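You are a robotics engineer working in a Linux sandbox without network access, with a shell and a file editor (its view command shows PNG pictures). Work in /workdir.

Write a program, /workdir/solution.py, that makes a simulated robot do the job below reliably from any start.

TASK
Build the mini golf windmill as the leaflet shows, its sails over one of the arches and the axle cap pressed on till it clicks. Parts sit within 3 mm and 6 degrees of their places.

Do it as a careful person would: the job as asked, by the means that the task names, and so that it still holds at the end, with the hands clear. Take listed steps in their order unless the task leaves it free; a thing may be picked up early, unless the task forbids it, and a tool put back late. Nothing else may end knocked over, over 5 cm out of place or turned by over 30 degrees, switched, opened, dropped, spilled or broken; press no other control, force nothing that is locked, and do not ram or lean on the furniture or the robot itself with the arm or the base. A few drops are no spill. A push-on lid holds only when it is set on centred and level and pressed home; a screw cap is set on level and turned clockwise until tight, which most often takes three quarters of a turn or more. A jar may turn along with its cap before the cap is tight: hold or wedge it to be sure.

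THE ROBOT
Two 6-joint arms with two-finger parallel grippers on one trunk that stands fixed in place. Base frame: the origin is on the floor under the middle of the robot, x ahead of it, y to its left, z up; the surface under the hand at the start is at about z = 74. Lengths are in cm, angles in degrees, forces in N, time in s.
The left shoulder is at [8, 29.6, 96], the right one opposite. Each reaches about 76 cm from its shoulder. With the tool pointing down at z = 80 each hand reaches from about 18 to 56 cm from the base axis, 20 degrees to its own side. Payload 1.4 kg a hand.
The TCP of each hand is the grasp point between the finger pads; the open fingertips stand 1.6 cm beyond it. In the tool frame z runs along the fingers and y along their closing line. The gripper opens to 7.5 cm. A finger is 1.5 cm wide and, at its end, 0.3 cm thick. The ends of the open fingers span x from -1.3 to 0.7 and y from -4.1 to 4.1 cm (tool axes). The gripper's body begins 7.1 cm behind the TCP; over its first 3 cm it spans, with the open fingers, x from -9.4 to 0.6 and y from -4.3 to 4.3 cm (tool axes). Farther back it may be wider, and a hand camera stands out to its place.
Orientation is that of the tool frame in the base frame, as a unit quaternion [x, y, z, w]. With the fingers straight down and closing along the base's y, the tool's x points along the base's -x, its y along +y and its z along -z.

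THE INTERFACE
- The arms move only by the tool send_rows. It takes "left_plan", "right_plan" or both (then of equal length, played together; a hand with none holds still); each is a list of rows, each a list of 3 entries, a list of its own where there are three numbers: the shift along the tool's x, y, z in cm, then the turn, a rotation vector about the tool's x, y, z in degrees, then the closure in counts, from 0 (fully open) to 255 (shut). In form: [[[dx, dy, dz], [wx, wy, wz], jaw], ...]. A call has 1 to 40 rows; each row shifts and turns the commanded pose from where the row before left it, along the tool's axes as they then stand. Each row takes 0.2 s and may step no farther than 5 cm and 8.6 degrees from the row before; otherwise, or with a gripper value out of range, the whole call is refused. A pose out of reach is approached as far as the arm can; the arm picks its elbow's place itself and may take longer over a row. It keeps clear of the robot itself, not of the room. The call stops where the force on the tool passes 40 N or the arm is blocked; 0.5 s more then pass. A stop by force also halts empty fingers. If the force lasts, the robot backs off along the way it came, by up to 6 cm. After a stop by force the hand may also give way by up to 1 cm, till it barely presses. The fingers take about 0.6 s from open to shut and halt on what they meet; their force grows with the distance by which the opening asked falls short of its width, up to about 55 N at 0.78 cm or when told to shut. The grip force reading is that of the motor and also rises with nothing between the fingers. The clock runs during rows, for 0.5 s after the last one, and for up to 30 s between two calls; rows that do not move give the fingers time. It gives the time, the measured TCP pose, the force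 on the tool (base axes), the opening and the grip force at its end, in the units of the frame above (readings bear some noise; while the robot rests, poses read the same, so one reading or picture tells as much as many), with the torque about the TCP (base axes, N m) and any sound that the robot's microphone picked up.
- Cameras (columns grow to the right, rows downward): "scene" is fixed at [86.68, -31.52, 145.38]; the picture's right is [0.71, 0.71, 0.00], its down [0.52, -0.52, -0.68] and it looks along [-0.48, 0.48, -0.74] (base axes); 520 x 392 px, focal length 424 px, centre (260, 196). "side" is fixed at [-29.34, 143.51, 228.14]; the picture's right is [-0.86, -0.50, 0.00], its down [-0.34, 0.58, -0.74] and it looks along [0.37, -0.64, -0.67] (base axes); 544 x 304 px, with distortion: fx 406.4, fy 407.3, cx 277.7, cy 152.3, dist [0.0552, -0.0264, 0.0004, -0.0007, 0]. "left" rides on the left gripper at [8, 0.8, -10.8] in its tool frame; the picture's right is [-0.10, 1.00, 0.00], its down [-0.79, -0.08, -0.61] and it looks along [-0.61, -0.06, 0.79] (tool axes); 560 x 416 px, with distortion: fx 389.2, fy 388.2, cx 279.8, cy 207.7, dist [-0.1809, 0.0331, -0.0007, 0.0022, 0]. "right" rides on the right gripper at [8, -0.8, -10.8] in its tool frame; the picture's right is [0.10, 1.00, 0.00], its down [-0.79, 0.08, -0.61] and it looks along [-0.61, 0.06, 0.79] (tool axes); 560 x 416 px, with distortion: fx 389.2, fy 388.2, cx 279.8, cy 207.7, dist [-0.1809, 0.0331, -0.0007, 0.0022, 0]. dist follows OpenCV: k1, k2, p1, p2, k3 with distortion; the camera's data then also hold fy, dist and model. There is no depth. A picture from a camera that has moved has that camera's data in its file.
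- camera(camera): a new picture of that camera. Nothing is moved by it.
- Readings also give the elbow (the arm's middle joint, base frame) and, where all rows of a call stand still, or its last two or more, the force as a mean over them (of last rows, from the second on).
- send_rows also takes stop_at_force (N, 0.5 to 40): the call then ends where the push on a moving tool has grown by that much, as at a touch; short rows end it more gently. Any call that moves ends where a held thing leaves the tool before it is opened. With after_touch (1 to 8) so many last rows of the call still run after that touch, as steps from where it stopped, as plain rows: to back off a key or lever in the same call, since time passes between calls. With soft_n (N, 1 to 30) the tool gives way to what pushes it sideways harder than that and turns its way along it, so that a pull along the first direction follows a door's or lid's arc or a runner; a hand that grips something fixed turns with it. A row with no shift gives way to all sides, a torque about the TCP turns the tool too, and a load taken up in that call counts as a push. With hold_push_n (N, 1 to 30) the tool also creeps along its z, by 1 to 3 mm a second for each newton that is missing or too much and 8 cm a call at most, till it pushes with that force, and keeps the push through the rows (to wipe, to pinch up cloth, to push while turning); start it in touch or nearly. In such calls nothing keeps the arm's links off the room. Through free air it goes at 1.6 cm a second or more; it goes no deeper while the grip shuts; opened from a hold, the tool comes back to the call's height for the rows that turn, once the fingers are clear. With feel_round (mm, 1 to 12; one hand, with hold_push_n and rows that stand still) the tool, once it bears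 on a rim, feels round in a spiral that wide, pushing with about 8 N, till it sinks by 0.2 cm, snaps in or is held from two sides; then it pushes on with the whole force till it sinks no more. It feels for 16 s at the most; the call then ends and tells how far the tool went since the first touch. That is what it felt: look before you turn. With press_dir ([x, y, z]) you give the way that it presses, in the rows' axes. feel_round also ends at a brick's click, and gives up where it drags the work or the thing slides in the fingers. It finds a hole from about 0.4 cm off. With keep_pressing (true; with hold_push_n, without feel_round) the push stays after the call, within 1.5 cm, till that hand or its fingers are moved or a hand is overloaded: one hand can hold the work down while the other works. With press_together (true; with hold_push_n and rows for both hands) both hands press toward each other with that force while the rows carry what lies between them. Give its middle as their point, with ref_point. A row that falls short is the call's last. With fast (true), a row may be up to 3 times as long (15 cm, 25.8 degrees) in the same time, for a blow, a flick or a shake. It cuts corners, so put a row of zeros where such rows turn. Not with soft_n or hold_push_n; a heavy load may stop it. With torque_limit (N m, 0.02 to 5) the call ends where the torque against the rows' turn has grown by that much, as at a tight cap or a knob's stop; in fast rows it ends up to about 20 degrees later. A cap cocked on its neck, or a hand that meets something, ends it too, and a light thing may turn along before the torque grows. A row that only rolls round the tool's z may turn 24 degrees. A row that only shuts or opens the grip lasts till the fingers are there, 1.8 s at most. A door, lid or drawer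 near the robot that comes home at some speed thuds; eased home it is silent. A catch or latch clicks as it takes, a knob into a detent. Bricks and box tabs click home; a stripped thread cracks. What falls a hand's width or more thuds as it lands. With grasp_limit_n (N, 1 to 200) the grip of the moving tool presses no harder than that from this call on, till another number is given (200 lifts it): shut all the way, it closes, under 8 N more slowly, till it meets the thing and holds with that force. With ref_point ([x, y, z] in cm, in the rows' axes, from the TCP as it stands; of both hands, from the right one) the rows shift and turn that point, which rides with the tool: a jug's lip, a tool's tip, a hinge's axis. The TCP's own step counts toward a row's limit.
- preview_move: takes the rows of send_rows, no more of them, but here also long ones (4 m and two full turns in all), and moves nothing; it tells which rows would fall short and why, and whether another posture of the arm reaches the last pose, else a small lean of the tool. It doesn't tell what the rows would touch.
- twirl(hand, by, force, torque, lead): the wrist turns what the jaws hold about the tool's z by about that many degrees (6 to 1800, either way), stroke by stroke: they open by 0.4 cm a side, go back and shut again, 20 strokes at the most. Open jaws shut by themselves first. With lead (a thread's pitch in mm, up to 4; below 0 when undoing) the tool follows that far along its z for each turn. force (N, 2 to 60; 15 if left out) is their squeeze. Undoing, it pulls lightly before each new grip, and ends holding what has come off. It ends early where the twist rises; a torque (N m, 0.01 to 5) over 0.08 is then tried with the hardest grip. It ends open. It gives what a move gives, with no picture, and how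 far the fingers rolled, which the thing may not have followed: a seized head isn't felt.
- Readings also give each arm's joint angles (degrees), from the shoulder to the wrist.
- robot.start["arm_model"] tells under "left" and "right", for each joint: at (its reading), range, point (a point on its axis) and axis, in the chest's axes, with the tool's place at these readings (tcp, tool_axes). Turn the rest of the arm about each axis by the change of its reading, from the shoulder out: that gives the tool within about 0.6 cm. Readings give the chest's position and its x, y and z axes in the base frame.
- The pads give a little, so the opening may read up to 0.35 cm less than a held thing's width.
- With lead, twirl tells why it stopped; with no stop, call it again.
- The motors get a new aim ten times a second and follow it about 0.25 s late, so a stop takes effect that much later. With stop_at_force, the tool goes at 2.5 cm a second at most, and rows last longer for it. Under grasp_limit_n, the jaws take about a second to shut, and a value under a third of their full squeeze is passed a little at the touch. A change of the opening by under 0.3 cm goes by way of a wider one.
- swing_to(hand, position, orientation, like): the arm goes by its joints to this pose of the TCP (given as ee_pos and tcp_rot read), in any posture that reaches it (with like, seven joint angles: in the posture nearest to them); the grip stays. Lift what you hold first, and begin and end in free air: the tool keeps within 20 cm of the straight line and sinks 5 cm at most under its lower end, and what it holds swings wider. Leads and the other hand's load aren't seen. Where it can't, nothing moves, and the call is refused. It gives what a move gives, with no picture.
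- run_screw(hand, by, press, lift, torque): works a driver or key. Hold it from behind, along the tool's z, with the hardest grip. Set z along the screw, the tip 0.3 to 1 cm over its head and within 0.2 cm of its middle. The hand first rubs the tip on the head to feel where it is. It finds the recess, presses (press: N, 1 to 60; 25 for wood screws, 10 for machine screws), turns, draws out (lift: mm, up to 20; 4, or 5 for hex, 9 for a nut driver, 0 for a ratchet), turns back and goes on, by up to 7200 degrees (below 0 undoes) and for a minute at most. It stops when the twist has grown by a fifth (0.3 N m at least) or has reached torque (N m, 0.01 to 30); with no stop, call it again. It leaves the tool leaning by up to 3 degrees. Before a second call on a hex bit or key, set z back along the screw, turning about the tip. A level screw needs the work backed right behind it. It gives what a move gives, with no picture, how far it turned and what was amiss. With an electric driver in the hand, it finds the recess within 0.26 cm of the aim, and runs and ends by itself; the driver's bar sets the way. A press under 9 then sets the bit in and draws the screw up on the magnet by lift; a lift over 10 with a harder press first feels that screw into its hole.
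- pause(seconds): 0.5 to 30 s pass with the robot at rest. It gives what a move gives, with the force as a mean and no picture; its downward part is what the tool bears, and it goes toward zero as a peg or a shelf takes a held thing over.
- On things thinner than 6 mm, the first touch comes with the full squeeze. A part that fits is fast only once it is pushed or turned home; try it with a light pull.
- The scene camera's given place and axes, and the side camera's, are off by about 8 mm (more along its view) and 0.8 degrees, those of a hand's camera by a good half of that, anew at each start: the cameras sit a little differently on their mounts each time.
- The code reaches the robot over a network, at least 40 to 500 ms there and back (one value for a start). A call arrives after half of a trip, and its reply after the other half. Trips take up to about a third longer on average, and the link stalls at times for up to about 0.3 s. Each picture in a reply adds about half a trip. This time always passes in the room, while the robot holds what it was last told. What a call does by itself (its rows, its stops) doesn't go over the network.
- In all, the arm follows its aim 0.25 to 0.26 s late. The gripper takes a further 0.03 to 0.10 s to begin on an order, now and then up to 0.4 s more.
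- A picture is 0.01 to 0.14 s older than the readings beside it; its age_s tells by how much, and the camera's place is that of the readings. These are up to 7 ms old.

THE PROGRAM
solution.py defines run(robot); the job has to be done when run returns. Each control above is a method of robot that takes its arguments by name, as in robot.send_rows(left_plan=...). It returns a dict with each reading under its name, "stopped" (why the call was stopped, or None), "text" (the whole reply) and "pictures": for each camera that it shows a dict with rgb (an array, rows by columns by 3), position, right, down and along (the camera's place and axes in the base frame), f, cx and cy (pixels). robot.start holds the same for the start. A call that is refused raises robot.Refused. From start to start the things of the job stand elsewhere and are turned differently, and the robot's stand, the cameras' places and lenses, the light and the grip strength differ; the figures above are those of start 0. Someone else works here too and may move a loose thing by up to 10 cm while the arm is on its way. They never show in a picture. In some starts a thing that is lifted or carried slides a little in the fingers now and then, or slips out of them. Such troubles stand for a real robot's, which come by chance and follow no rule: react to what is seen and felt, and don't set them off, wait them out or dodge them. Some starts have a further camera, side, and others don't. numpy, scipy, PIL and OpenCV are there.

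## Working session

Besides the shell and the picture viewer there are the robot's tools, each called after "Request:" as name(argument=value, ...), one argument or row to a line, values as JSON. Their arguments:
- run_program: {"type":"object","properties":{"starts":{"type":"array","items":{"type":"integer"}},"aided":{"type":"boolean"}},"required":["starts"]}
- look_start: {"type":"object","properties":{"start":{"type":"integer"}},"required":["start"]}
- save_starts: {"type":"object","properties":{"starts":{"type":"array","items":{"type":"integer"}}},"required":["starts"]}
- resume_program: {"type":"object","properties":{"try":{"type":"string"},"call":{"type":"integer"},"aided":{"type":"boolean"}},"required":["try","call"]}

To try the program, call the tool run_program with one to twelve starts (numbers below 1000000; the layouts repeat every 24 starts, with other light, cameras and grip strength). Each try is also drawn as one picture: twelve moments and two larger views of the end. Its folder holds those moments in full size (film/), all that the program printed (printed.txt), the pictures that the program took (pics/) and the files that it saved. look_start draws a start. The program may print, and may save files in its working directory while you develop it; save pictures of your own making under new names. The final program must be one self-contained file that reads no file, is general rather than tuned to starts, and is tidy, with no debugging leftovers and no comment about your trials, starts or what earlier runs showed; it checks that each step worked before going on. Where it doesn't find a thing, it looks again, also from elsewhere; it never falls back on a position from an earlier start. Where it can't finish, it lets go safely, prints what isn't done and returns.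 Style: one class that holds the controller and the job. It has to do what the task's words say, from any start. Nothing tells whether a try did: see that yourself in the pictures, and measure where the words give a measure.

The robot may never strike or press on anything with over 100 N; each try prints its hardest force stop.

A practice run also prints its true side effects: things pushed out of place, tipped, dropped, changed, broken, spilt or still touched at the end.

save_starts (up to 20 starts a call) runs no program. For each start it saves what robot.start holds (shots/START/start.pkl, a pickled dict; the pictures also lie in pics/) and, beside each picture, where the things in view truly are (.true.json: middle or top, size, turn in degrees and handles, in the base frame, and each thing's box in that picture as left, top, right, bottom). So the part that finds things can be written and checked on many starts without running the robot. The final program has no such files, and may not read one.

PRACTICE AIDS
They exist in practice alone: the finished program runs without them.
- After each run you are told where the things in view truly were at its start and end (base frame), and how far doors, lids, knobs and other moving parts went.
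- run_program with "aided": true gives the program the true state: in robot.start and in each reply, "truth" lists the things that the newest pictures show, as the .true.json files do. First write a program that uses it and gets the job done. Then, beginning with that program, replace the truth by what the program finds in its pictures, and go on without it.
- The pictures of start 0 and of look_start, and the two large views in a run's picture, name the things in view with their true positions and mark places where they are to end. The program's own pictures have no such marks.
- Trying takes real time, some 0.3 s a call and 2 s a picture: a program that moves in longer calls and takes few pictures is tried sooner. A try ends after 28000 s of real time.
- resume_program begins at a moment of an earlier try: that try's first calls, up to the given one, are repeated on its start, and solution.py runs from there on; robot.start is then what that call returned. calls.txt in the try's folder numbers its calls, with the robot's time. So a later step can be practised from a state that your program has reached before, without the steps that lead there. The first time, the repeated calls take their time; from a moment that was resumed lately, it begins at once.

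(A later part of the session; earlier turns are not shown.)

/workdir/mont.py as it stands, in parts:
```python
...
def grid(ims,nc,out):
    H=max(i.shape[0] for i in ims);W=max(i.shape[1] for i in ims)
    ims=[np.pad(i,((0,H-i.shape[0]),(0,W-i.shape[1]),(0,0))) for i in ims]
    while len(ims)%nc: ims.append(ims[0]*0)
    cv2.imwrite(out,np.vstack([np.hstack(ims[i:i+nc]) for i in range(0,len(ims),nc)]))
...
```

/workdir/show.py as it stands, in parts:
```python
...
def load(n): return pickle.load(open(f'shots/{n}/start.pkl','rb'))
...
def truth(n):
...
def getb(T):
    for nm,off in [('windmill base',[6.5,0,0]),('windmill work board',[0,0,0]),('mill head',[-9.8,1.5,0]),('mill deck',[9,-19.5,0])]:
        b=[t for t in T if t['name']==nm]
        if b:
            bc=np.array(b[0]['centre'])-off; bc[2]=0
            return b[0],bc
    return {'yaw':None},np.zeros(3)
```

```bash
cd /workdir && cat lib0.py kin.py body.py t5.py show.py
```

```text
import numpy as np, pickle, time, os
from scipy.spatial.transform import Rotation as Rot
DOWN=np.diag([-1.,1,-1])
def rz(a): return Rot.from_euler('z',a,degrees=True).as_matrix()
def ry(a): return Rot.from_euler('y',a,degrees=True).as_matrix()
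def rx(a): return Rot.from_euler('x',a,degrees=True).as_matrix()
def ori(yaw=0,pitch=0,roll=0): return rz(yaw)@ry(-pitch)@rx(roll)@DOWN
class B:
    def __init__(s,robot):
        s.r=robot; s.last=robot.start; s.cmd={}; s.jaw={'left':0,'right':0}; s.n=0; s.log=[]
        for h in('left','right'): s.cmd[h]=s.read(h)
    def read(s,h): return np.array(s.last[h+'_ee_pos']),Rot.from_quat(s.last[h+'_tcp_rot']).as_matrix()
    def move(s,h,p,R=None,jaw=None,step=3.,rest=0,quiet=False,**kw):
        p0,R0=s.cmd[h]; p=np.array(p,float)
        if R is None: R=R0
        if jaw is not None: s.jaw[h]=jaw
        w=Rot.from_matrix(R0.T@R).as_rotvec()
        n=int(max(1,np.ceil(np.linalg.norm(p-p0)/step),np.ceil(np.degrees(np.linalg.norm(w))/7)))
        rows=[]
        for i in range(n):
            Ri=R0@Rot.from_rotvec(w*i/n).as_matrix()
            rows.append([(Ri.T@(p-p0)/n).tolist(),np.degrees(w/n).tolist(),s.jaw[h]])
        rows+=[[[0,0,0],[0,0,0],s.jaw[h]]]*rest
        for i in range(0,len(rows),40):
            s.last=s.r.send_rows(**{h+'_plan':rows[i:i+40]},**kw)
        s.cmd[h]=(p,R)
        q,Q=s.read(h)
        if not quiet: print(h,'t',s.last['t'],'cmd',p.round(2),'err',(q-p).round(2),np.degrees(Rot.from_matrix(Q@R.T).as_rotvec()).round(1),'F',s.last[h+'_wrist_force'],'w',s.last[h+'_width'],'J',s.last[h+'_joint angles'],s.last['stopped'],list(s.last.get('pictures',{})))
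        return s.last
    def snap(s,c,name):
        r=s.r.camera(camera=c)
        pickle.dump(dict(r,last={k:v for k,v in s.last.items() if k!='pictures'}),open(f'{name}.pkl','wb'))
        return r
from lib0 import *
def rotv(w):
    a=np.linalg.norm(w)
    if a<1e-12: return np.eye(3)
    k=w/a;K=np.array([[0,-k[2],k[1]],[k[2],0,-k[0]],[-k[1],k[0],0]])
    return np.eye(3)+np.sin(a)*K+(1-np.cos(a))*K@K
class Kin:
    IDX=[0,1,3,4,5,6]
    def __init__(s,start,h):
        m=start['arm_model'][h]; c=np.array(start['chest position']); A=np.array(start['chest axes']).T
        s.at=np.array(m['at'])[s.IDX]; s.rng=np.array(m['range'])[s.IDX]
        s.P=np.array(m['point'])[s.IDX]@A.T+c; s.A=np.array(m['axis'])[s.IDX]@A.T
        s.A/=np.linalg.norm(s.A,axis=1)[:,None]
        s.p=A@m['tcp']+c; s.R=Rot.from_matrix(A@np.array(m['tool_axes']).T).as_matrix()
    def fk(s,q,full=False):
        R=np.eye(3);t=np.zeros(3);P=[];A=[]
        for i in range(6):
            P.append(R@s.P[i]+t);A.append(R@s.A[i])
            Ri=rotv(s.A[i]*np.radians(q[i]-s.at[i]))
            t=t+R@(s.P[i]-Ri@s.P[i]);R=R@Ri
        p=R@s.p+t;R=R@s.R
        if not full: return p,R
        P=np.array(P);A=np.array(A)
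        return p,R,np.vstack([np.cross(A,p-P).T,A.T]),P
    def ik(s,p,R,q=None):
        q=np.array([20,30,80,50,90,0.]) if q is None else np.array(q,float)
        for it in range(60):
            a,Q,J,_=s.fk(q,True)
            e=np.r_[p-a,Rot.from_matrix(R@Q.T).as_rotvec()*20];J[3:]*=20
            if np.linalg.norm(e)<1e-3:break
            d=np.degrees(np.linalg.solve(J.T@J+np.eye(6)*min(5,np.linalg.norm(e)),J.T@e))
            q=np.clip(q+d*min(1,25/np.abs(d).max()),s.rng[:,0],s.rng[:,1])
        m=min((q-s.rng[:,0]).min(),(s.rng[:,1]-q).min(),q[2]-15)
        return q,(m if np.linalg.norm(e)<.02 else -np.linalg.norm(e))
def lookpose(T,yaw,pitch,d,ang=21):
    R=ori(yaw,pitch); v=np.array([-np.sin(np.radians(ang)),0,np.cos(np.radians(ang))])
    return np.array(T)-R@(v*d+[8,0,-10.8]),R
class J:
    def __init__(s,robot):
        s.r=robot;s.last=robot.start;s.K={h:Kin(robot.start,h) for h in('left','right')}
        s.q={h:s.rq(h) for h in s.K};s.jaw={h:0 for h in s.K};s.log=[]
    def rq(s,h): return np.array(s.last[h+'_joint angles'])[Kin.IDX]
    def rows(s,h,qs):
        rows=[];p0,R0=s.K[h].fk(s.q[h])
        for q in qs:
            p,R=s.K[h].fk(q);rows.append([(R0.T@(p-p0)).tolist(),np.degrees(Rot.from_matrix(R0.T@R).as_rotvec()).tolist(),s.jaw[h]]);p0,R0=p,R
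        return rows
    def send(s,h,qs,tag='',**kw):
        for i in range(0,len(qs),40):
            s.last=s.r.send_rows(**{h+'_plan':s.rows(h,qs[i:i+40])},**kw);s.q[h]=qs[i:i+40][-1]
        s.log.append((tag,h,np.array(qs),{k:v for k,v in s.last.items() if k not in('pictures','truth')}))
    def go(s,h,q,rest=0,tag='go',**kw):
        q0=s.q[h];n=int(np.ceil(np.linalg.norm(q-q0)/4.3))+1
        s.send(h,[q0+(q-q0)*(i+1)/n for i in range(n)]+[q]*rest,tag,**kw)
    def snap(s,c,name):
        r=s.r.camera(camera=c)
        pickle.dump(dict(r,last={k:v for k,v in s.last.items() if k!='pictures'}),open(f'{name}.pkl','wb'))
def run(robot):
    b=J(robot);K=b.K
    O=np.array([t for t in robot.start['truth'] if t['name']=='mill head'][0]['centre'])-[-9.8,1.5,4.9]
    pickle.dump((O,robot.start),open('start.pkl','wb'))
    rng=np.random.default_rng(int(O[0]*7+O[1]+100))
    park={h:K[h].ik([30,38*sg,100],ori(0,10))[0] for h,sg in(('left',1),('right',-1))}
    for h in K: b.go(h,park[h])
    for h,sg in(('left',1),('right',-1)):
        q0=K[h].ik(O+[-4,12*sg,20],ori(-20*sg,25))[0];b.go(h,q0,2)
        for j in(0,170,255):
            b.jaw[h]=j;b.go(h,q0,3);b.snap(h,f'f_{h}{j}')
        for d in list(np.arange(0,3.1,.5))+list(np.arange(2.75,.9,-.25))+[0,-1,-2,-3]+list(np.arange(-2.75,-.9,.25))+[0]: b.send(h,[q0+d*np.array([1,1,-1,1,1,1])],'sweep')
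        for per in(1,2):
          for d in(3,-3):
            b.send(h,[q0+d*np.array([1,1,-1,1,1,1])],'off')
            b.send(h,[q0+a*(-1)**i*np.array([.7,.7,-1,1,1,1]) for i,a in enumerate(np.linspace(1.6,0,12)) for _ in range(per)],'dither%d'%per)
        n=0
        while n<14:
            p,R=lookpose(O+[rng.uniform(-8,10),rng.uniform(-10,22)*sg,2],rng.uniform(-95,50)*sg,rng.uniform(-5,55),rng.uniform(28,42))
            R=R@rz(rng.uniform(-25,25))
            q,m=K[h].ik(p,R)
            if m<10 or p[2]<90 or (p+R@[8,0,-10.8])[0]<22 or min(K[h].fk(b.q[h]+(q-b.q[h])*t)[0][2] for t in(.25,.5,.75))<89: continue
            b.go(h,q,2);b.snap(h,f'p_{h}{n:02d}');n+=1
        b.go(h,park[h])
    pickle.dump(b.log,open('log.pkl','wb'))
    h='right'
    print(robot.preview_move(right_plan=[[[0,0,0],[0,0,0],0]])['text'][:600])
    print(robot.preview_move(right_plan=[[[0,0,-1],[0,0,0],0],[[17,0,14],[0,0,0],0]])['text'][:700])
exec(open('dev.py').read())
from kin import Kin
D=pickle.load(open('cal.pkl','rb'))
def feats(K,q,c):
    p,R,J,P=K.fk(q,True);A=J[3:].T;Jc=np.vstack([np.cross(A,c-P).T,A.T])
    ms=[((P[1]+P[2])/2,1.4,1),((P[2]+P[3])/2,1.0,2),(P[3]*.3+P[4]*.7,.45,3),(P[5],.4,4),(p+R@[-4.3,0,-9],.7,5)]
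    tau=np.array([sum(A[i]@np.cross(x-P[i],[0,0,-9.81*m])/100 for x,m,l in ms if l>=i) for i in range(6)])
    return Jc,tau
for name in ['off','off+base','off+base+comp','off+base+comp+lash']:
  print(name)
  for (n,h),(O,st,Xc,L) in D.items():
    K=Kin(st,h);Fs=[];ys=[];Ws=[];Ms=[]
    for q,tool,T,cov in L:
        C=tool@Xc;c=C[:3,3]+O;Jc,tau=feats(K,q,c)
        Jb=np.block([[EYE,-skew(c-K.P[0])],[0*EYE,EYE]]);Jx=np.kron(np.eye(2),C[:3,:3])
        F=[Jc*np.radians(2),Jx*np.r_[[.1]*3,[.005]*3],Jb*np.r_[[.3]*3,[.01]*3]*('base' in name),Jc*tau*np.radians(.3)*('comp' in name),Jc*np.tanh(tau/.1)*np.radians(.5)*('lash' in name)]
        Fs.append(np.hstack(F));ys.append(gap(T,C));Ws.append(np.linalg.inv(cov+spread(.05,.15)));Ms.append(np.block([[EYE,-skew(tool[:3,3]-C[:3,3])],[0*EYE,EYE]]))
    H=np.eye(30)+sum(F.T@W@F for F,W in zip(Fs,Ws));x=np.linalg.solve(H,sum(F.T@W@y for F,W,y in zip(Fs,Ws,ys)))
    r=np.array([dg(M@(y-F@x)) for F,y,M in zip(Fs,ys,Ms)])
    print(' ',n,h[0],len(L),np.sqrt((r**2).mean(0)),'off',(x[:6]*2).round(1),*(['comp',x[19:24]*.3] if 'comp' in name else []),*(['lash',x[25:]*.5] if 'lash' in name else []), *(['tcp',np.mean([M@y for M,y in zip(Ms,ys)],0)[:3]] if name=='off' else []),*(['base',x[12:15]*.3,x[15:18]*.57] if name=='off+base' else []))
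import pickle,sys,cv2,numpy as np,json
def load(n): return pickle.load(open(f'shots/{n}/start.pkl','rb'))
if __name__=='__main__':
    s=load(0)
    for c in ['scene','left','right','side']:
        im=s['pictures'][c]['rgb'][...,::-1]
        cv2.imwrite(f'v/s0_{c}.png',cv2.resize(im,None,fx=2.5,fy=2.5,interpolation=cv2.INTER_CUBIC))
def truth(n):
    T={}
    for c in ['scene','left','right','side']:
        try: t=json.load(open(f'/workdir/shots/{n}/pics/000_{c}.true.json'))
        except: continue
        for th in t['things']:
            k=(th['name'],tuple(th.get('centre',th.get('top',[]))))
            T[k]=th
    return [T[k] for k in sorted(T)]
def getb(T):
    for nm,off in [('windmill base',[6.5,0,0]),('windmill work board',[0,0,0]),('mill head',[-9.8,1.5,0]),('mill deck',[9,-19.5,0])]:
        b=[t for t in T if t['name']==nm]
        if b:
            bc=np.array(b[0]['centre'])-off; bc[2]=0
            return b[0],bc
    return {'yaw':None},np.zeros(3)
```

View /workdir/start0/pics/000_scene.png

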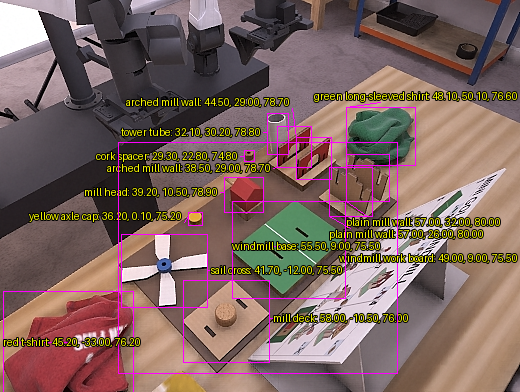

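```bash
cd /workdir && cat t6.py mont.py; python3 -c "
from show import *
s=load(5)
print(s.keys())
import pprint
pprint.pprint(s['arm_model'],width=200,compact=True)
for t in truth(5): print({k:v for k,v in t.items() if k not in('box',)})
print([ (n, sorted(load(n)['pictures'])) for n in range(0,8)])
"; nproc; python3 --version; ls v | head -80; ls runs
```

```text
exec(open('dev.py').read())
G,XT,XT0=pickle.load(open('fing.pkl','rb'))
S=SHAPES
def scene(n):
    T=truth(n);O=getb(T)[1]+[0,0,74]
    B=[Body(k,S[k],pose(p)) for k,p in [('fixture',[0,0,0]),('plain wall',[8,17,2.2]),('plain wall',[8,23,2.2]),('arched wall',[-10.5,20,1]),('arched wall',[-4.5,20,1]),('head',[-7.5,1.5,3.1])]]
    for t in T:
        for nm,k,dz,dy in[('mill deck','deck',1.4,90),('sail cross','sails',.9,45),('tower tube','tube',0,0),('cork spacer','spacer',.8,0),('yellow axle cap','cap',.62,0)]:
            if t['name']==nm and t['tilt']==0: B.append(Body(k,S[k],pose(t['centre']-O-Z*dz,turn(Z,t['yaw']+dy))))
    return O,B
rng=np.random.default_rng(0)
U=lambda lo,hi:rng.uniform(lo,hi,(150,3))
def cyl(r0,r1,z0,z1):
    u=U([r0,0,z0],[r1,6.28,z1]);return np.c_[u[:,0]*np.cos(u[:,1]),u[:,0]*np.sin(u[:,1]),u[:,2]]
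pm=lambda P,a:np.vstack([P,P*a])
SP=[('board','fixture',U([-14,-26,.61],[14,26,.61])),('green','fixture',U([0,-9,2.41],[13,9,2.41])),('table','fixture',pm(U([-14,28,0],[14,30,0]),[1,-1,1])),('rack','fixture',U([-12,15,2.61],[-3,25,2.61])),('rackside','fixture',pm(U([0,9.51,1],[13,9.51,2]),[1,-1,1])),('card','plain wall',pm(U([-2,.31,1],[2,.31,7]),[1,-1,1])),('flute','arched wall',U([0,-5,7.5],[0,5,7.5])),('archred','arched wall',pm(U([.31,-5,6],[.31,5,7]),[-1,1,1])),('headside','head',pm(U([-2,2.5,.5],[2,2.5,3]),[1,-1,1])),('roof','head',pm(U([-2,1.25,4.62],[2,1.25,4.62]),[1,-1,1])),('deck','deck',U([-4.5,-5.5,.61],[4.5,5.5,.61])),('peg','deck',cyl(0,1.3,2.81,2.81)),('pegside','deck',cyl(1.93,1.93,1,2)),('sptop','spacer',cyl(.75,.85,1.61,1.61)),('spside','spacer',cyl(1.23,1.23,.6,1)),('sphole','spacer',cyl(0,.1,1.61,1.61)),('slot','fixture',pm(U([5.5,3.8,2.41],[7.5,3.8,2.41]),[1,-1,1])),('tube','tube',cyl(2.3,2.3,-4,4)),('tuberim','tube',cyl(2.1,2.1,4.51,4.51)),('tubein','tube',cyl(0,1.2,4.51,4.51)),('white','sails',U([3,0,.61],[7,1.5,.61])),('blue','sails',cyl(.8,1,1.81,1.81)),('blueside','sails',cyl(1.43,1.43,1.1,1.3)),('cap','cap',cyl(0,1,1.31,1.31)),('capside','cap',cyl(1.43,1.43,.5,.8))]
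R=[];keep=[]
for n in range(40):
    O,B=scene(n);s=load(n)
    for c in('scene','left','right'):
        v=View(s['pictures'][c]);row={}
        if c=='scene': v.T=shifted(v.told,-O);v.cov=spread(.9,.7)
        else:
            k=2*n+(c=='right');v.T=XT[k];m=np.zeros(v.free.shape,np.uint8)
            for hl in hand_hulls(7.5): cv2.fillConvexPoly(m,cv2.convexHull(v.project(hl).astype(np.int32)),1)
            row['finger']=np.median(v.tones[m>0],0);v.free=1-cv2.dilate(m,np.ones((7,7))).astype(np.float32)
            v.T=shifted(v.told,-O)@inv(XT0[k])@XT[k];v.cov=spread(.7,3)
        sc,a=fit(v,[v],B,[])
        if sc<.75 or a<200: continue
        for nm,k,P in SP:
            for b in B:
                if b.name==k:
                    Q=apply(b.T,P);Q=Q[v.sees(Q,B)]
                    if len(Q)>15: row[nm]=np.median(v.sample(v.tones,v.project(Q)),0)
        if 'board' in row and 'green' in row: R.append(row)
print(len(R));ref=np.array([(r['board']+r['green'])/2 for r in R]);print('cast sd',ref.std(0),np.abs(ref-ref.mean(0)).max(0));ref-=ref.mean(0)
for nm in [s[0] for s in SP]+['finger']:
    A=np.array([r[nm]-o for r,o in zip(R,ref) if nm in r]);print('%-9s'%nm,len(A),np.median(A,0),np.percentile(A,4,0),np.percentile(A,96,0))
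import pickle,cv2,numpy as np,sys,glob
def pic(f):
    r=pickle.load(open(f,'rb')); return list(r['pictures'].values())[0]
def grid(ims,nc,out):
    H=max(i.shape[0] for i in ims);W=max(i.shape[1] for i in ims)
    ims=[np.pad(i,((0,H-i.shape[0]),(0,W-i.shape[1]),(0,0))) for i in ims]
    while len(ims)%nc: ims.append(ims[0]*0)
    cv2.imwrite(out,np.vstack([np.hstack(ims[i:i+nc]) for i in range(0,len(ims),nc)]))
def mont(fs,nc=3,out='v/a.png',crop=None,sc=1):
    ims=[]
    for f in fs:
        p=pic(f); im=p['rgb'][...,::-1]
        if im.shape[1]==560: im=im[::-1,::-1]
        if crop: im=im[crop[1]:crop[3],crop[0]:crop[2]]
        im=cv2.resize(im.copy(),None,fx=sc,fy=sc,interpolation=cv2.INTER_CUBIC)
        cv2.putText(im,f.split('/')[-1][:-4],(3,14),0,.5,(0,255,255),1);ims.append(im)
    grid(ims,nc,out)
dict_keys(['stopped', 'text', 't', 'left_ee_pos', 'left_tcp_rot', 'left_wrist_force', 'left_torque', 'left_width', 'left_finger_force', 'left_joint angles', 'left_elbow', 'right_ee_pos', 'right_tcp_rot', 'right_wrist_force', 'right_torque', 'right_width', 'right_finger_force', 'right_joint angles', 'right_elbow', 'chest position', 'chest axes', 'pictures', 'arm_model'])
{'left': {'at': [-38.55, 3.84, 0.0, 103.63, 72.57, 90.16, -38.07],
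          'axis': [[0.0, 0.0, -1.0], [-0.6233, 0.782, 0.0], [0.0, 0.0, 0.0], [-0.6233, 0.782, 0.0], [-0.6233, 0.782, 0.0], [0.782, 0.6233, -0.0007], [0.0022, -0.0017, 1.0]],
          'point': [[6.0, 30.0, -4.09], [7.57, 31.24, 0.0], [7.57, 31.24, 0.0], [8.95, 32.35, 26.34], [28.63, 48.03, 24.71], [31.71, 50.49, 17.31], [28.62, 48.04, 13.78]],
          'range': [[-148.0, 173.0], [-88.0, 118.0], [0.0, 0.0], [2.0, 175.0], [-88.0, 88.0], [2.0, 178.0], [-118.0, 118.0]],
          'slides': [False, False, False, False, False, False, False],
          'tcp': [24.19, 48.02, 0.69],
          'tool_axes': [[-1.0, -0.0084, 0.0022], [-0.0084, 1.0, 0.0017], [-0.0022, 0.0017, -1.0]]},
 'right': {'at': [31.18, 15.95, 0.0, 89.14, 74.47, 89.72, 30.77],
           'axis': [[0.0, 0.0, 1.0], [-0.5177, 0.8556, 0.0], [0.0, 0.0, 0.0], [-0.5177, 0.8556, 0.0], [-0.5177, 0.8556, 0.0], [-0.8555, -0.5177, -0.0077], [0.0041, 0.0082, -1.0]],
           'point': [[6.0, -30.0, -4.09], [7.71, -28.96, 0.0], [7.71, -28.96, 0.0], [13.92, -25.21, 25.38], [35.49, -12.15, 24.8], [38.92, -10.08, 17.43], [35.56, -12.09, 13.87]],
           'range': [[-148.0, 173.0], [-88.0, 118.0], [0.0, 0.0], [2.0, 175.0], [-88.0, 88.0], [2.0, 178.0], [-118.0, 118.0]],
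           'slides': [False, False, False, False, False, False, False],
           'tcp': [31.21, -12.02, 0.75],
           'tool_axes': [[-1.0, -0.0071, -0.0041], [-0.0071, 0.9999, 0.0082], [0.0041, 0.0082, -1.0]]}}
{'name': 'arched mill wall', 'centre': [28.5, 24.0, 78.7], 'size': [10.8, 0.6, 7.5], 'yaw': -90.0, 'tilt': 0, 'foot_top_z': [75.0, 82.5]}
{'name': 'arched mill wall', 'centre': [34.5, 24.0, 78.7], 'size': [10.8, 0.6, 7.5], 'yaw': -90.0, 'tilt': 0, 'foot_top_z': [75.0, 82.5]}
{'name': 'cork spacer', 'centre': [32.2, 11.7, 75.4], 'size': [2.4, 2.4, 1.6], 'yaw': 148.0, 'tilt': 0, 'foot_top_z': [74.6, 76.2]}
{'name': 'folded t-shirt', 'centre': [61.1, -35.0, 77.1], 'size': [18.9, 22.9, 2.1], 'yaw': -89.0, 'tilt': 0, 'foot_top_z': [76.1, 78.2]}
{'name': 'green long-sleeved shirt', 'centre': [38.1, 45.1, 76.6], 'corners': [[47.2, 42.8, 76.0], [40.5, 60.0, 74.1], [28.8, 49.4, 75.9], [37.7, 35.1, 77.7]], 'top_z': 81.9, 'own_corners': [[33.5, 44.5, 74.3], [33.0, 48.9, 74.1], [40.6, 51.2, 75.6], [46.0, 41.5, 74.4]], 'lies_open': 0.17, 'neck': [41.4, 54.9, 74.2]}
{'name': 'mill deck', 'centre': [48.0, -15.5, 76.0], 'size': [12.0, 10.0, 2.8], 'yaw': -90.0, 'tilt': 0, 'foot_top_z': [74.6, 77.4]}
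{'name': 'mill head', 'centre': [29.2, 5.5, 78.9], 'size': [5.0, 7.6, 9.6], 'yaw': -90.0, 'tilt': 90, 'foot_top_z': [75.1, 82.7]}
{'name': 'plain mill wall', 'centre': [47.0, 21.0, 80.0], 'size': [9.6, 0.6, 9.8], 'yaw': 0.0, 'tilt': 0, 'foot_top_z': [75.1, 84.9]}
{'name': 'plain mill wall', 'centre': [47.0, 27.0, 80.0], 'size': [9.6, 0.6, 9.8], 'yaw': 0.0, 'tilt': 0, 'foot_top_z': [75.1, 84.9]}
{'name': 'red t-shirt', 'centre': [35.2, -38.0, 76.2], 'corners': [[45.8, -34.9, 75.0], [29.6, -26.4, 74.5], [24.1, -39.8, 75.5], [35.5, -47.5, 75.7]], 'top_z': 80.5, 'own_corners': [[30.1, -40.4, 74.3], [35.6, -37.4, 74.2], [38.4, -44.2, 74.1], [30.8, -26.5, 74.1]], 'lies_open': 0.22, 'neck': [39.7, -34.5, 74.2]}
{'name': 'sail cross', 'centre': [32.5, -15.0, 75.5], 'size': [15.0, 15.0, 1.8], 'yaw': -90.0, 'tilt': 0, 'foot_top_z': [74.6, 76.4]}
{'name': 'tower tube', 'centre': [21.8, 13.4, 78.8], 'size': [4.5, 4.5, 9.0], 'yaw': -55.0, 'tilt': 9, 'foot_top_z': [73.9, 83.7]}
{'name': 'windmill base', 'centre': [45.5, 4.0, 75.5], 'size': [19.0, 14.0, 1.8], 'yaw': -90.0, 'tilt': 0, 'foot_top_z': [74.6, 76.4]}
{'name': 'windmill leaflet', 'centre': [67.5, 5.1, 87.3], 'size': [42.0, 19.3, 26.5], 'yaw': -93.0, 'tilt': 0, 'foot_top_z': [74.0, 100.5]}
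{'name': 'windmill work board', 'centre': [39.0, 4.0, 75.5], 'size': [54.0, 30.0, 3.1], 'yaw': -90.0, 'tilt': 0, 'foot_top_z': [74.0, 77.1]}
{'name': 'yellow axle cap', 'centre': [20.7, -0.1, 74.6], 'size': [2.8, 2.8, 1.3], 'yaw': -94.0, 'tilt': 0, 'foot_top_z': [74.0, 75.3]}
[(0, ['left', 'right', 'scene', 'side']), (1, ['left', 'right', 'scene', 'side']), (2, ['left', 'right', 'scene', 'side']), (3, ['left', 'right', 'scene', 'side']), (4, ['left', 'right', 'scene', 'side']), (5, ['left', 'right', 'scene', 'side']), (6, ['left', 'right', 'scene', 'side']), (7, ['left', 'right', 'scene', 'side'])]
2
Python 3.13.15
a.png
b.png
m0.png
m1.png
s0_left.png
s0_right.png
s0_scene.png
s0_side.png
003_start5
004_start5
005_start12
005_start7
005_start9
```

```bash
cd /workdir && python3 -c "
from show import *
from mont import *
s=load(5)
ims=[]
for n,c,cr in[(5,'side',(170,40,400,240)),(12,'side',(170,40,400,240)),(7,'scene',(0,0,345,300)),(9,'scene',(0,0,345,300))]:
    im=load(n)['pictures'][c]['rgb'][...,::-1][cr[1]:cr[3],cr[0]:cr[2]]
    ims.append(cv2.resize(im,(690,600),interpolation=cv2.INTER_CUBIC))
grid(ims,2,'v/a.png')
"
```

```text
(no output)
```

View /workdir/v/a.png

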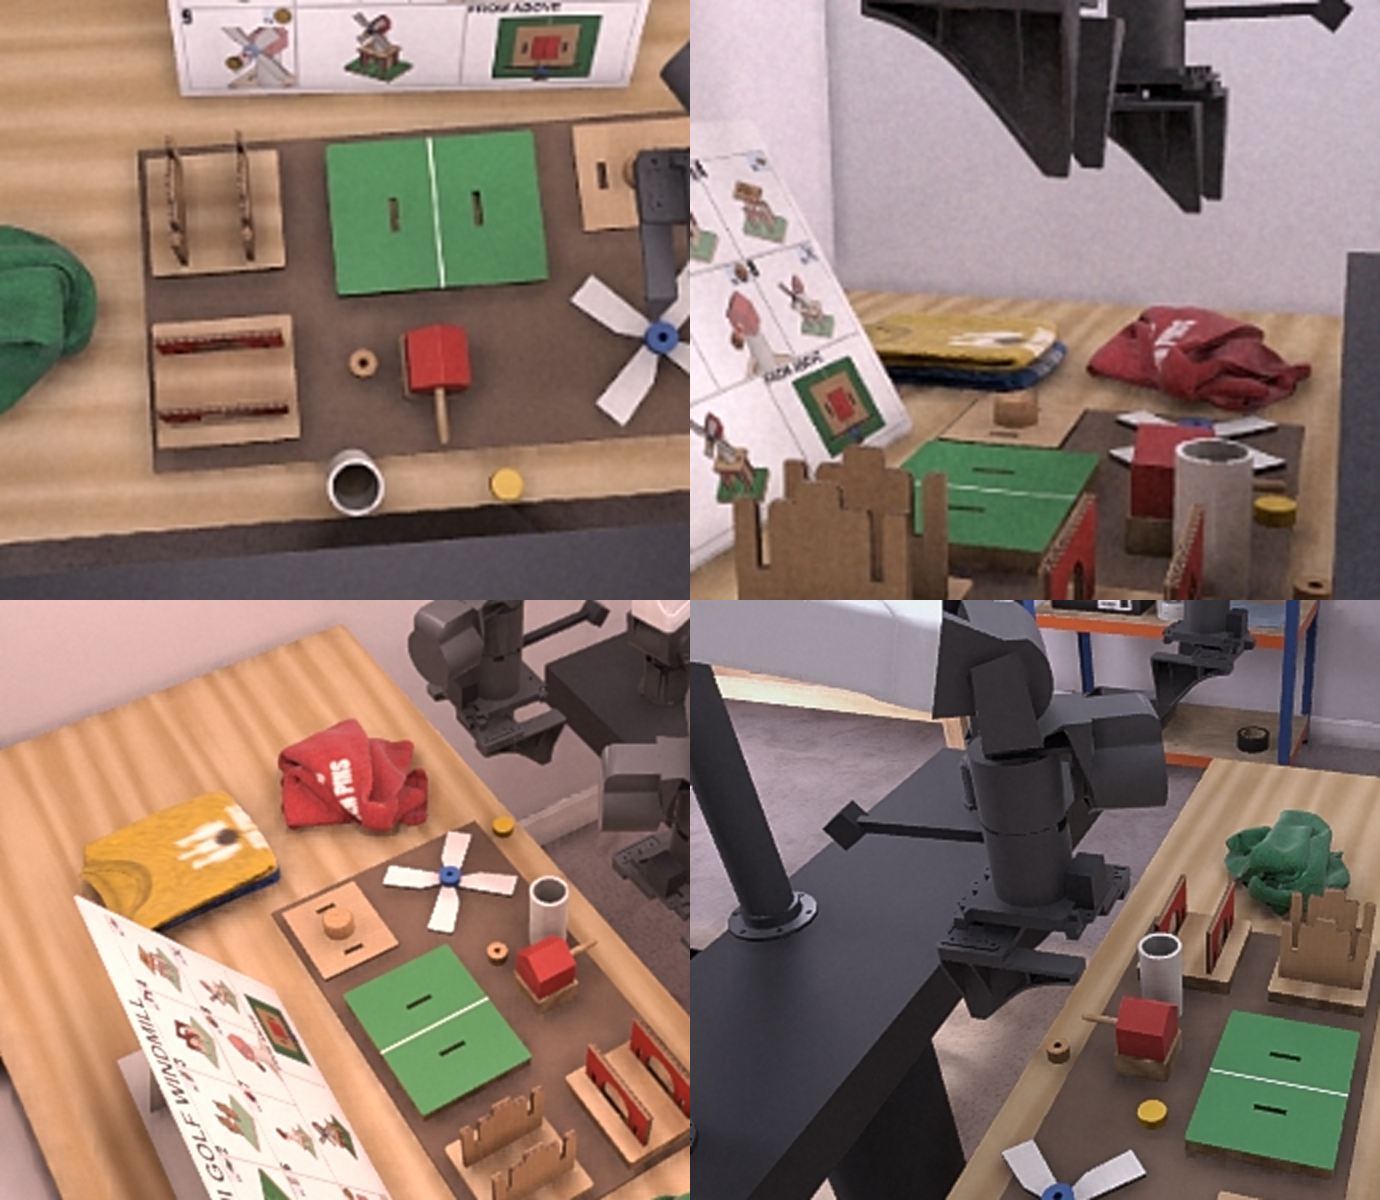

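```bash
cd /workdir && ls runs/005_start9 | head -8; ls runs/005_start9/pics | head -8; head -12 runs/005_start9/calls.txt | cut -c1-160; df -h . | tail -1; python3 -c "
from show import *
import scipy; print(scipy.__version__, np.__version__, cv2.__version__)
s=load(5)
print({k:v for k,v in s['pictures']['left'].items() if k!='rgb'})
L=pickle.load(open('runs/005_start9/log.pkl','rb'))
print(L[3][3])
for n in range(40):
    s=load(n);O=getb(truth(n))[1]+[0,0,74]
    print(n,[(c[:2],(np.array(s['pictures'][c]['position'])-O).round().astype(int).tolist(),round(s['pictures'][c]['f'])) for c in ('scene','side') if c in s['pictures']],end=' ' if n%2==0 else '\n')
"
```

```text
calls.txt
f_left0.pkl
f_left170.pkl
f_left255.pkl
f_right0.pkl
f_right170.pkl
f_right255.pkl
film
000_left.json
000_left.png
000_right.json
000_right.png
000_scene.json
000_scene.png
000_side.json
000_side.png
1 2.0 s send_rows
2 6.1 s send_rows
3 10.4 s send_rows
4 11.8 s send_rows
5 12.0 s camera
6 13.9 s send_rows
7 14.1 s camera
8 15.8 s send_rows
9 16.0 s camera
10 17.0 s send_rows
11 17.8 s send_rows
12 18.7 s send_rows
/dev/vda        252G  1.8G   80G   3% /
1.16.1 2.3.5 4.12.0
{'position': array([ 16.22,  48.69, 107.46]), 'right': array([8.91e-02, 9.96e-01, 6.00e-04]), 'down': array([ 0.7879, -0.0709,  0.6117]), 'along': array([ 0.6093, -0.054 , -0.791 ]), 'f': 389.2, 'cx': 279.8, 'cy': 207.7, 'fy': 388.2, 'dist': array([-0.1809,  0.0331, -0.0007,  0.0022,  0.    ]), 'model': 'radial', 'age_s': 0.041}
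{'stopped': None, 'text': "t: 11.8\nleft_ee_pos: [39.74, 11.02, 94.02]\nleft_tcp_rot: [0.174, 0.961, -0.04, 0.21]\nleft_wrist_force: [0.5, 0.0, 0.6]\nleft_mean force: [0.29, -0.39, 1.14]\nleft_torque: [0.04, 0.06, 0.0]\nleft_width: 7.5\nleft_finger_force: 0.1\nleft_joint angles: [30.0, 12.7, 0.0, 100.3, 42.6, 93.7, 8.6]\nleft_elbow: [12.8, 26.1, 121.8]\nright_ee_pos: [29.87, -38.03, 99.97]\nright_tcp_rot: [0.003, 0.997, 0.0, 0.081]\nright_wrist_force: [1.2, 0.7, 0.3]\nright_mean force: [1.75, -0.23, 0.59]\nright_torque: [0.02, 0.03, -0.05]\nright_width: 7.5\nright_finger_force: 0.0\nright_joint angles: [-17.5, -3.3, 0.0, 102.4, 72.0, 87.2, -16.9]\nright_elbow: [6.51, -30.1, 122.41]\nleft joints allow a turn about the tool's z of: [130.0, -110.0]\nchest position: [-0.01, -0.01, 95.99]\nchest axes: [[1.0, 0.0, 0.0], [0.0, 1.0, 0.0], [0.0, 0.0, 1.0]]", 't': 11.8, 'left_ee_pos': [39.74, 11.02, 94.02], 'left_tcp_rot': [0.174, 0.961, -0.04, 0.21], 'left_wrist_force': [0.5, 0.0, 0.6], 'left_mean force': [0.29, -0.39, 1.14], 'left_torque': [0.04, 0.06, 0.0], 'left_width': 7.5, 'left_finger_force': 0.1, 'left_joint angles': [30.0, 12.7, 0.0, 100.3, 42.6, 93.7, 8.6], 'left_elbow': [12.8, 26.1, 121.8], 'right_ee_pos': [29.87, -38.03, 99.97], 'right_tcp_rot': [0.003, 0.997, 0.0, 0.081], 'right_wrist_force': [1.2, 0.7, 0.3], 'right_mean force': [1.75, -0.23, 0.59], 'right_torque': [0.02, 0.03, -0.05], 'right_width': 7.5, 'right_finger_force': 0.0, 'right_joint angles': [-17.5, -3.3, 0.0, 102.4, 72.0, 87.2, -16.9], 'right_elbow': [6.51, -30.1, 122.41], "left joints allow a turn about the tool's z of": [130.0, -110.0], 'chest position': [-0.01, -0.01, 95.99], 'chest axes': [[1.0, 0.0, 0.0], [0.0, 1.0, 0.0], [0.0, 0.0, 1.0]]}
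0 [('sc', [38, -41, 71], 424), ('si', [-78, 135, 154], 406)] 1 [('sc', [-7, 67, 90], 538), ('si', [-30, -56, 70], 406)]
2 [('sc', [24, 82, 67], 538), ('si', [-33, 25, 105], 406)] 3 [('sc', [18, -46, 81], 418), ('si', [-63, -54, 107], 406)]
4 [('sc', [4, -58, 74], 440), ('si', [-20, 65, 63], 406)] 5 [('sc', [35, 67, 66], 538), ('si', [-22, 13, 104], 384)]
6 [('sc', [19, 60, 84], 506), ('si', [-34, 30, 99], 406)] 7 [('sc', [36, 63, 105], 538), ('si', [-20, 64, 64], 402)]
8 [('sc', [-26, 61, 91], 400), ('si', [22, -63, 61], 329)] 9 [('sc', [16, -61, 65], 434), ('si', [-17, 29, 103], 368)]
10 [('sc', [-32, 81, 96], 538), ('si', [34, 34, 78], 396)] 11 [('sc', [35, 49, 89], 474), ('si', [-64, -39, 117], 406)]
12 [('sc', [2, 83, 97], 538), ('si', [-17, 77, 33], 406)] 13 [('sc', [-27, 63, 88], 538), ('si', [33, 51, 88], 406)]
14 [('sc', [19, 81, 68], 538), ('si', [-63, -52, 108], 406)] 15 [('sc', [38, 46, 89], 538), ('si', [-40, 56, 89], 406)]
16 [('sc', [-28, -60, 92], 353), ('si', [-32, 48, 92], 406)] 17 [('sc', [23, -43, 80], 415), ('si', [-45, -22, 125], 406)]
18 [('sc', [31, -48, 71], 423), ('si', [-35, 33, 125], 406)] 19 [('sc', [31, -32, 86], 442), ('si', [-41, 3, 137], 406)]
20 [('sc', [31, -52, 67], 432), ('si', [-101, 158, 131], 406)] 21 [('sc', [37, 67, 73], 538), ('si', [-33, 25, 102], 406)]
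22 [('sc', [21, -62, 63], 442), ('si', [-117, 106, 154], 406)] 23 [('sc', [-40, 54, 66], 533), ('si', [23, -50, 74], 318)]
24 [('sc', [37, 52, 75], 448), ('si', [-46, 98, 87], 406)] 25 [('sc', [32, 58, 87], 538), ('si', [-26, 37, 102], 406)]
26 [('sc', [37, 41, 92], 538), ('si', [-51, -48, 120], 406)] 27 [('sc', [-32, 73, 58], 480), ('si', [-53, 136, 94], 406)]
28 [('sc', [-66, 96, 126], 538), ('si', [-17, 62, 68], 394)] 29 [('sc', [27, -57, 65], 434), ('si', [-36, -24, 127], 406)]
30 [('sc', [25, 62, 79], 521), ('si', [-18, -59, 72], 365)] 31 [('sc', [-27, 60, 90], 538), ('si', [15, -37, 90], 320)]
32 [('sc', [31, 27, 85], 492), ('si', [-61, 71, 146], 406)] 33 [('sc', [-34, 91, 83], 538), ('si', [16, -62, 64], 330)]
34 [('sc', [31, 35, 79], 504), ('si', [-33, -59, 67], 377)] 35 [('sc', [30, -47, 75], 421), ('si', [-23, 39, 103], 365)]
36 [('sc', [38, -45, 69], 419), ('si', [-20, 76, 36], 406)] 37 [('sc', [30, 33, 81], 492), ('si', [-45, 107, 123], 406)]
38 [('sc', [36, 101, 93], 538), ('si', [-115, 130, 158], 406)] 39 [('sc', [37, -51, 66], 451), ('si', [-27, 16, 106], 398)]
```

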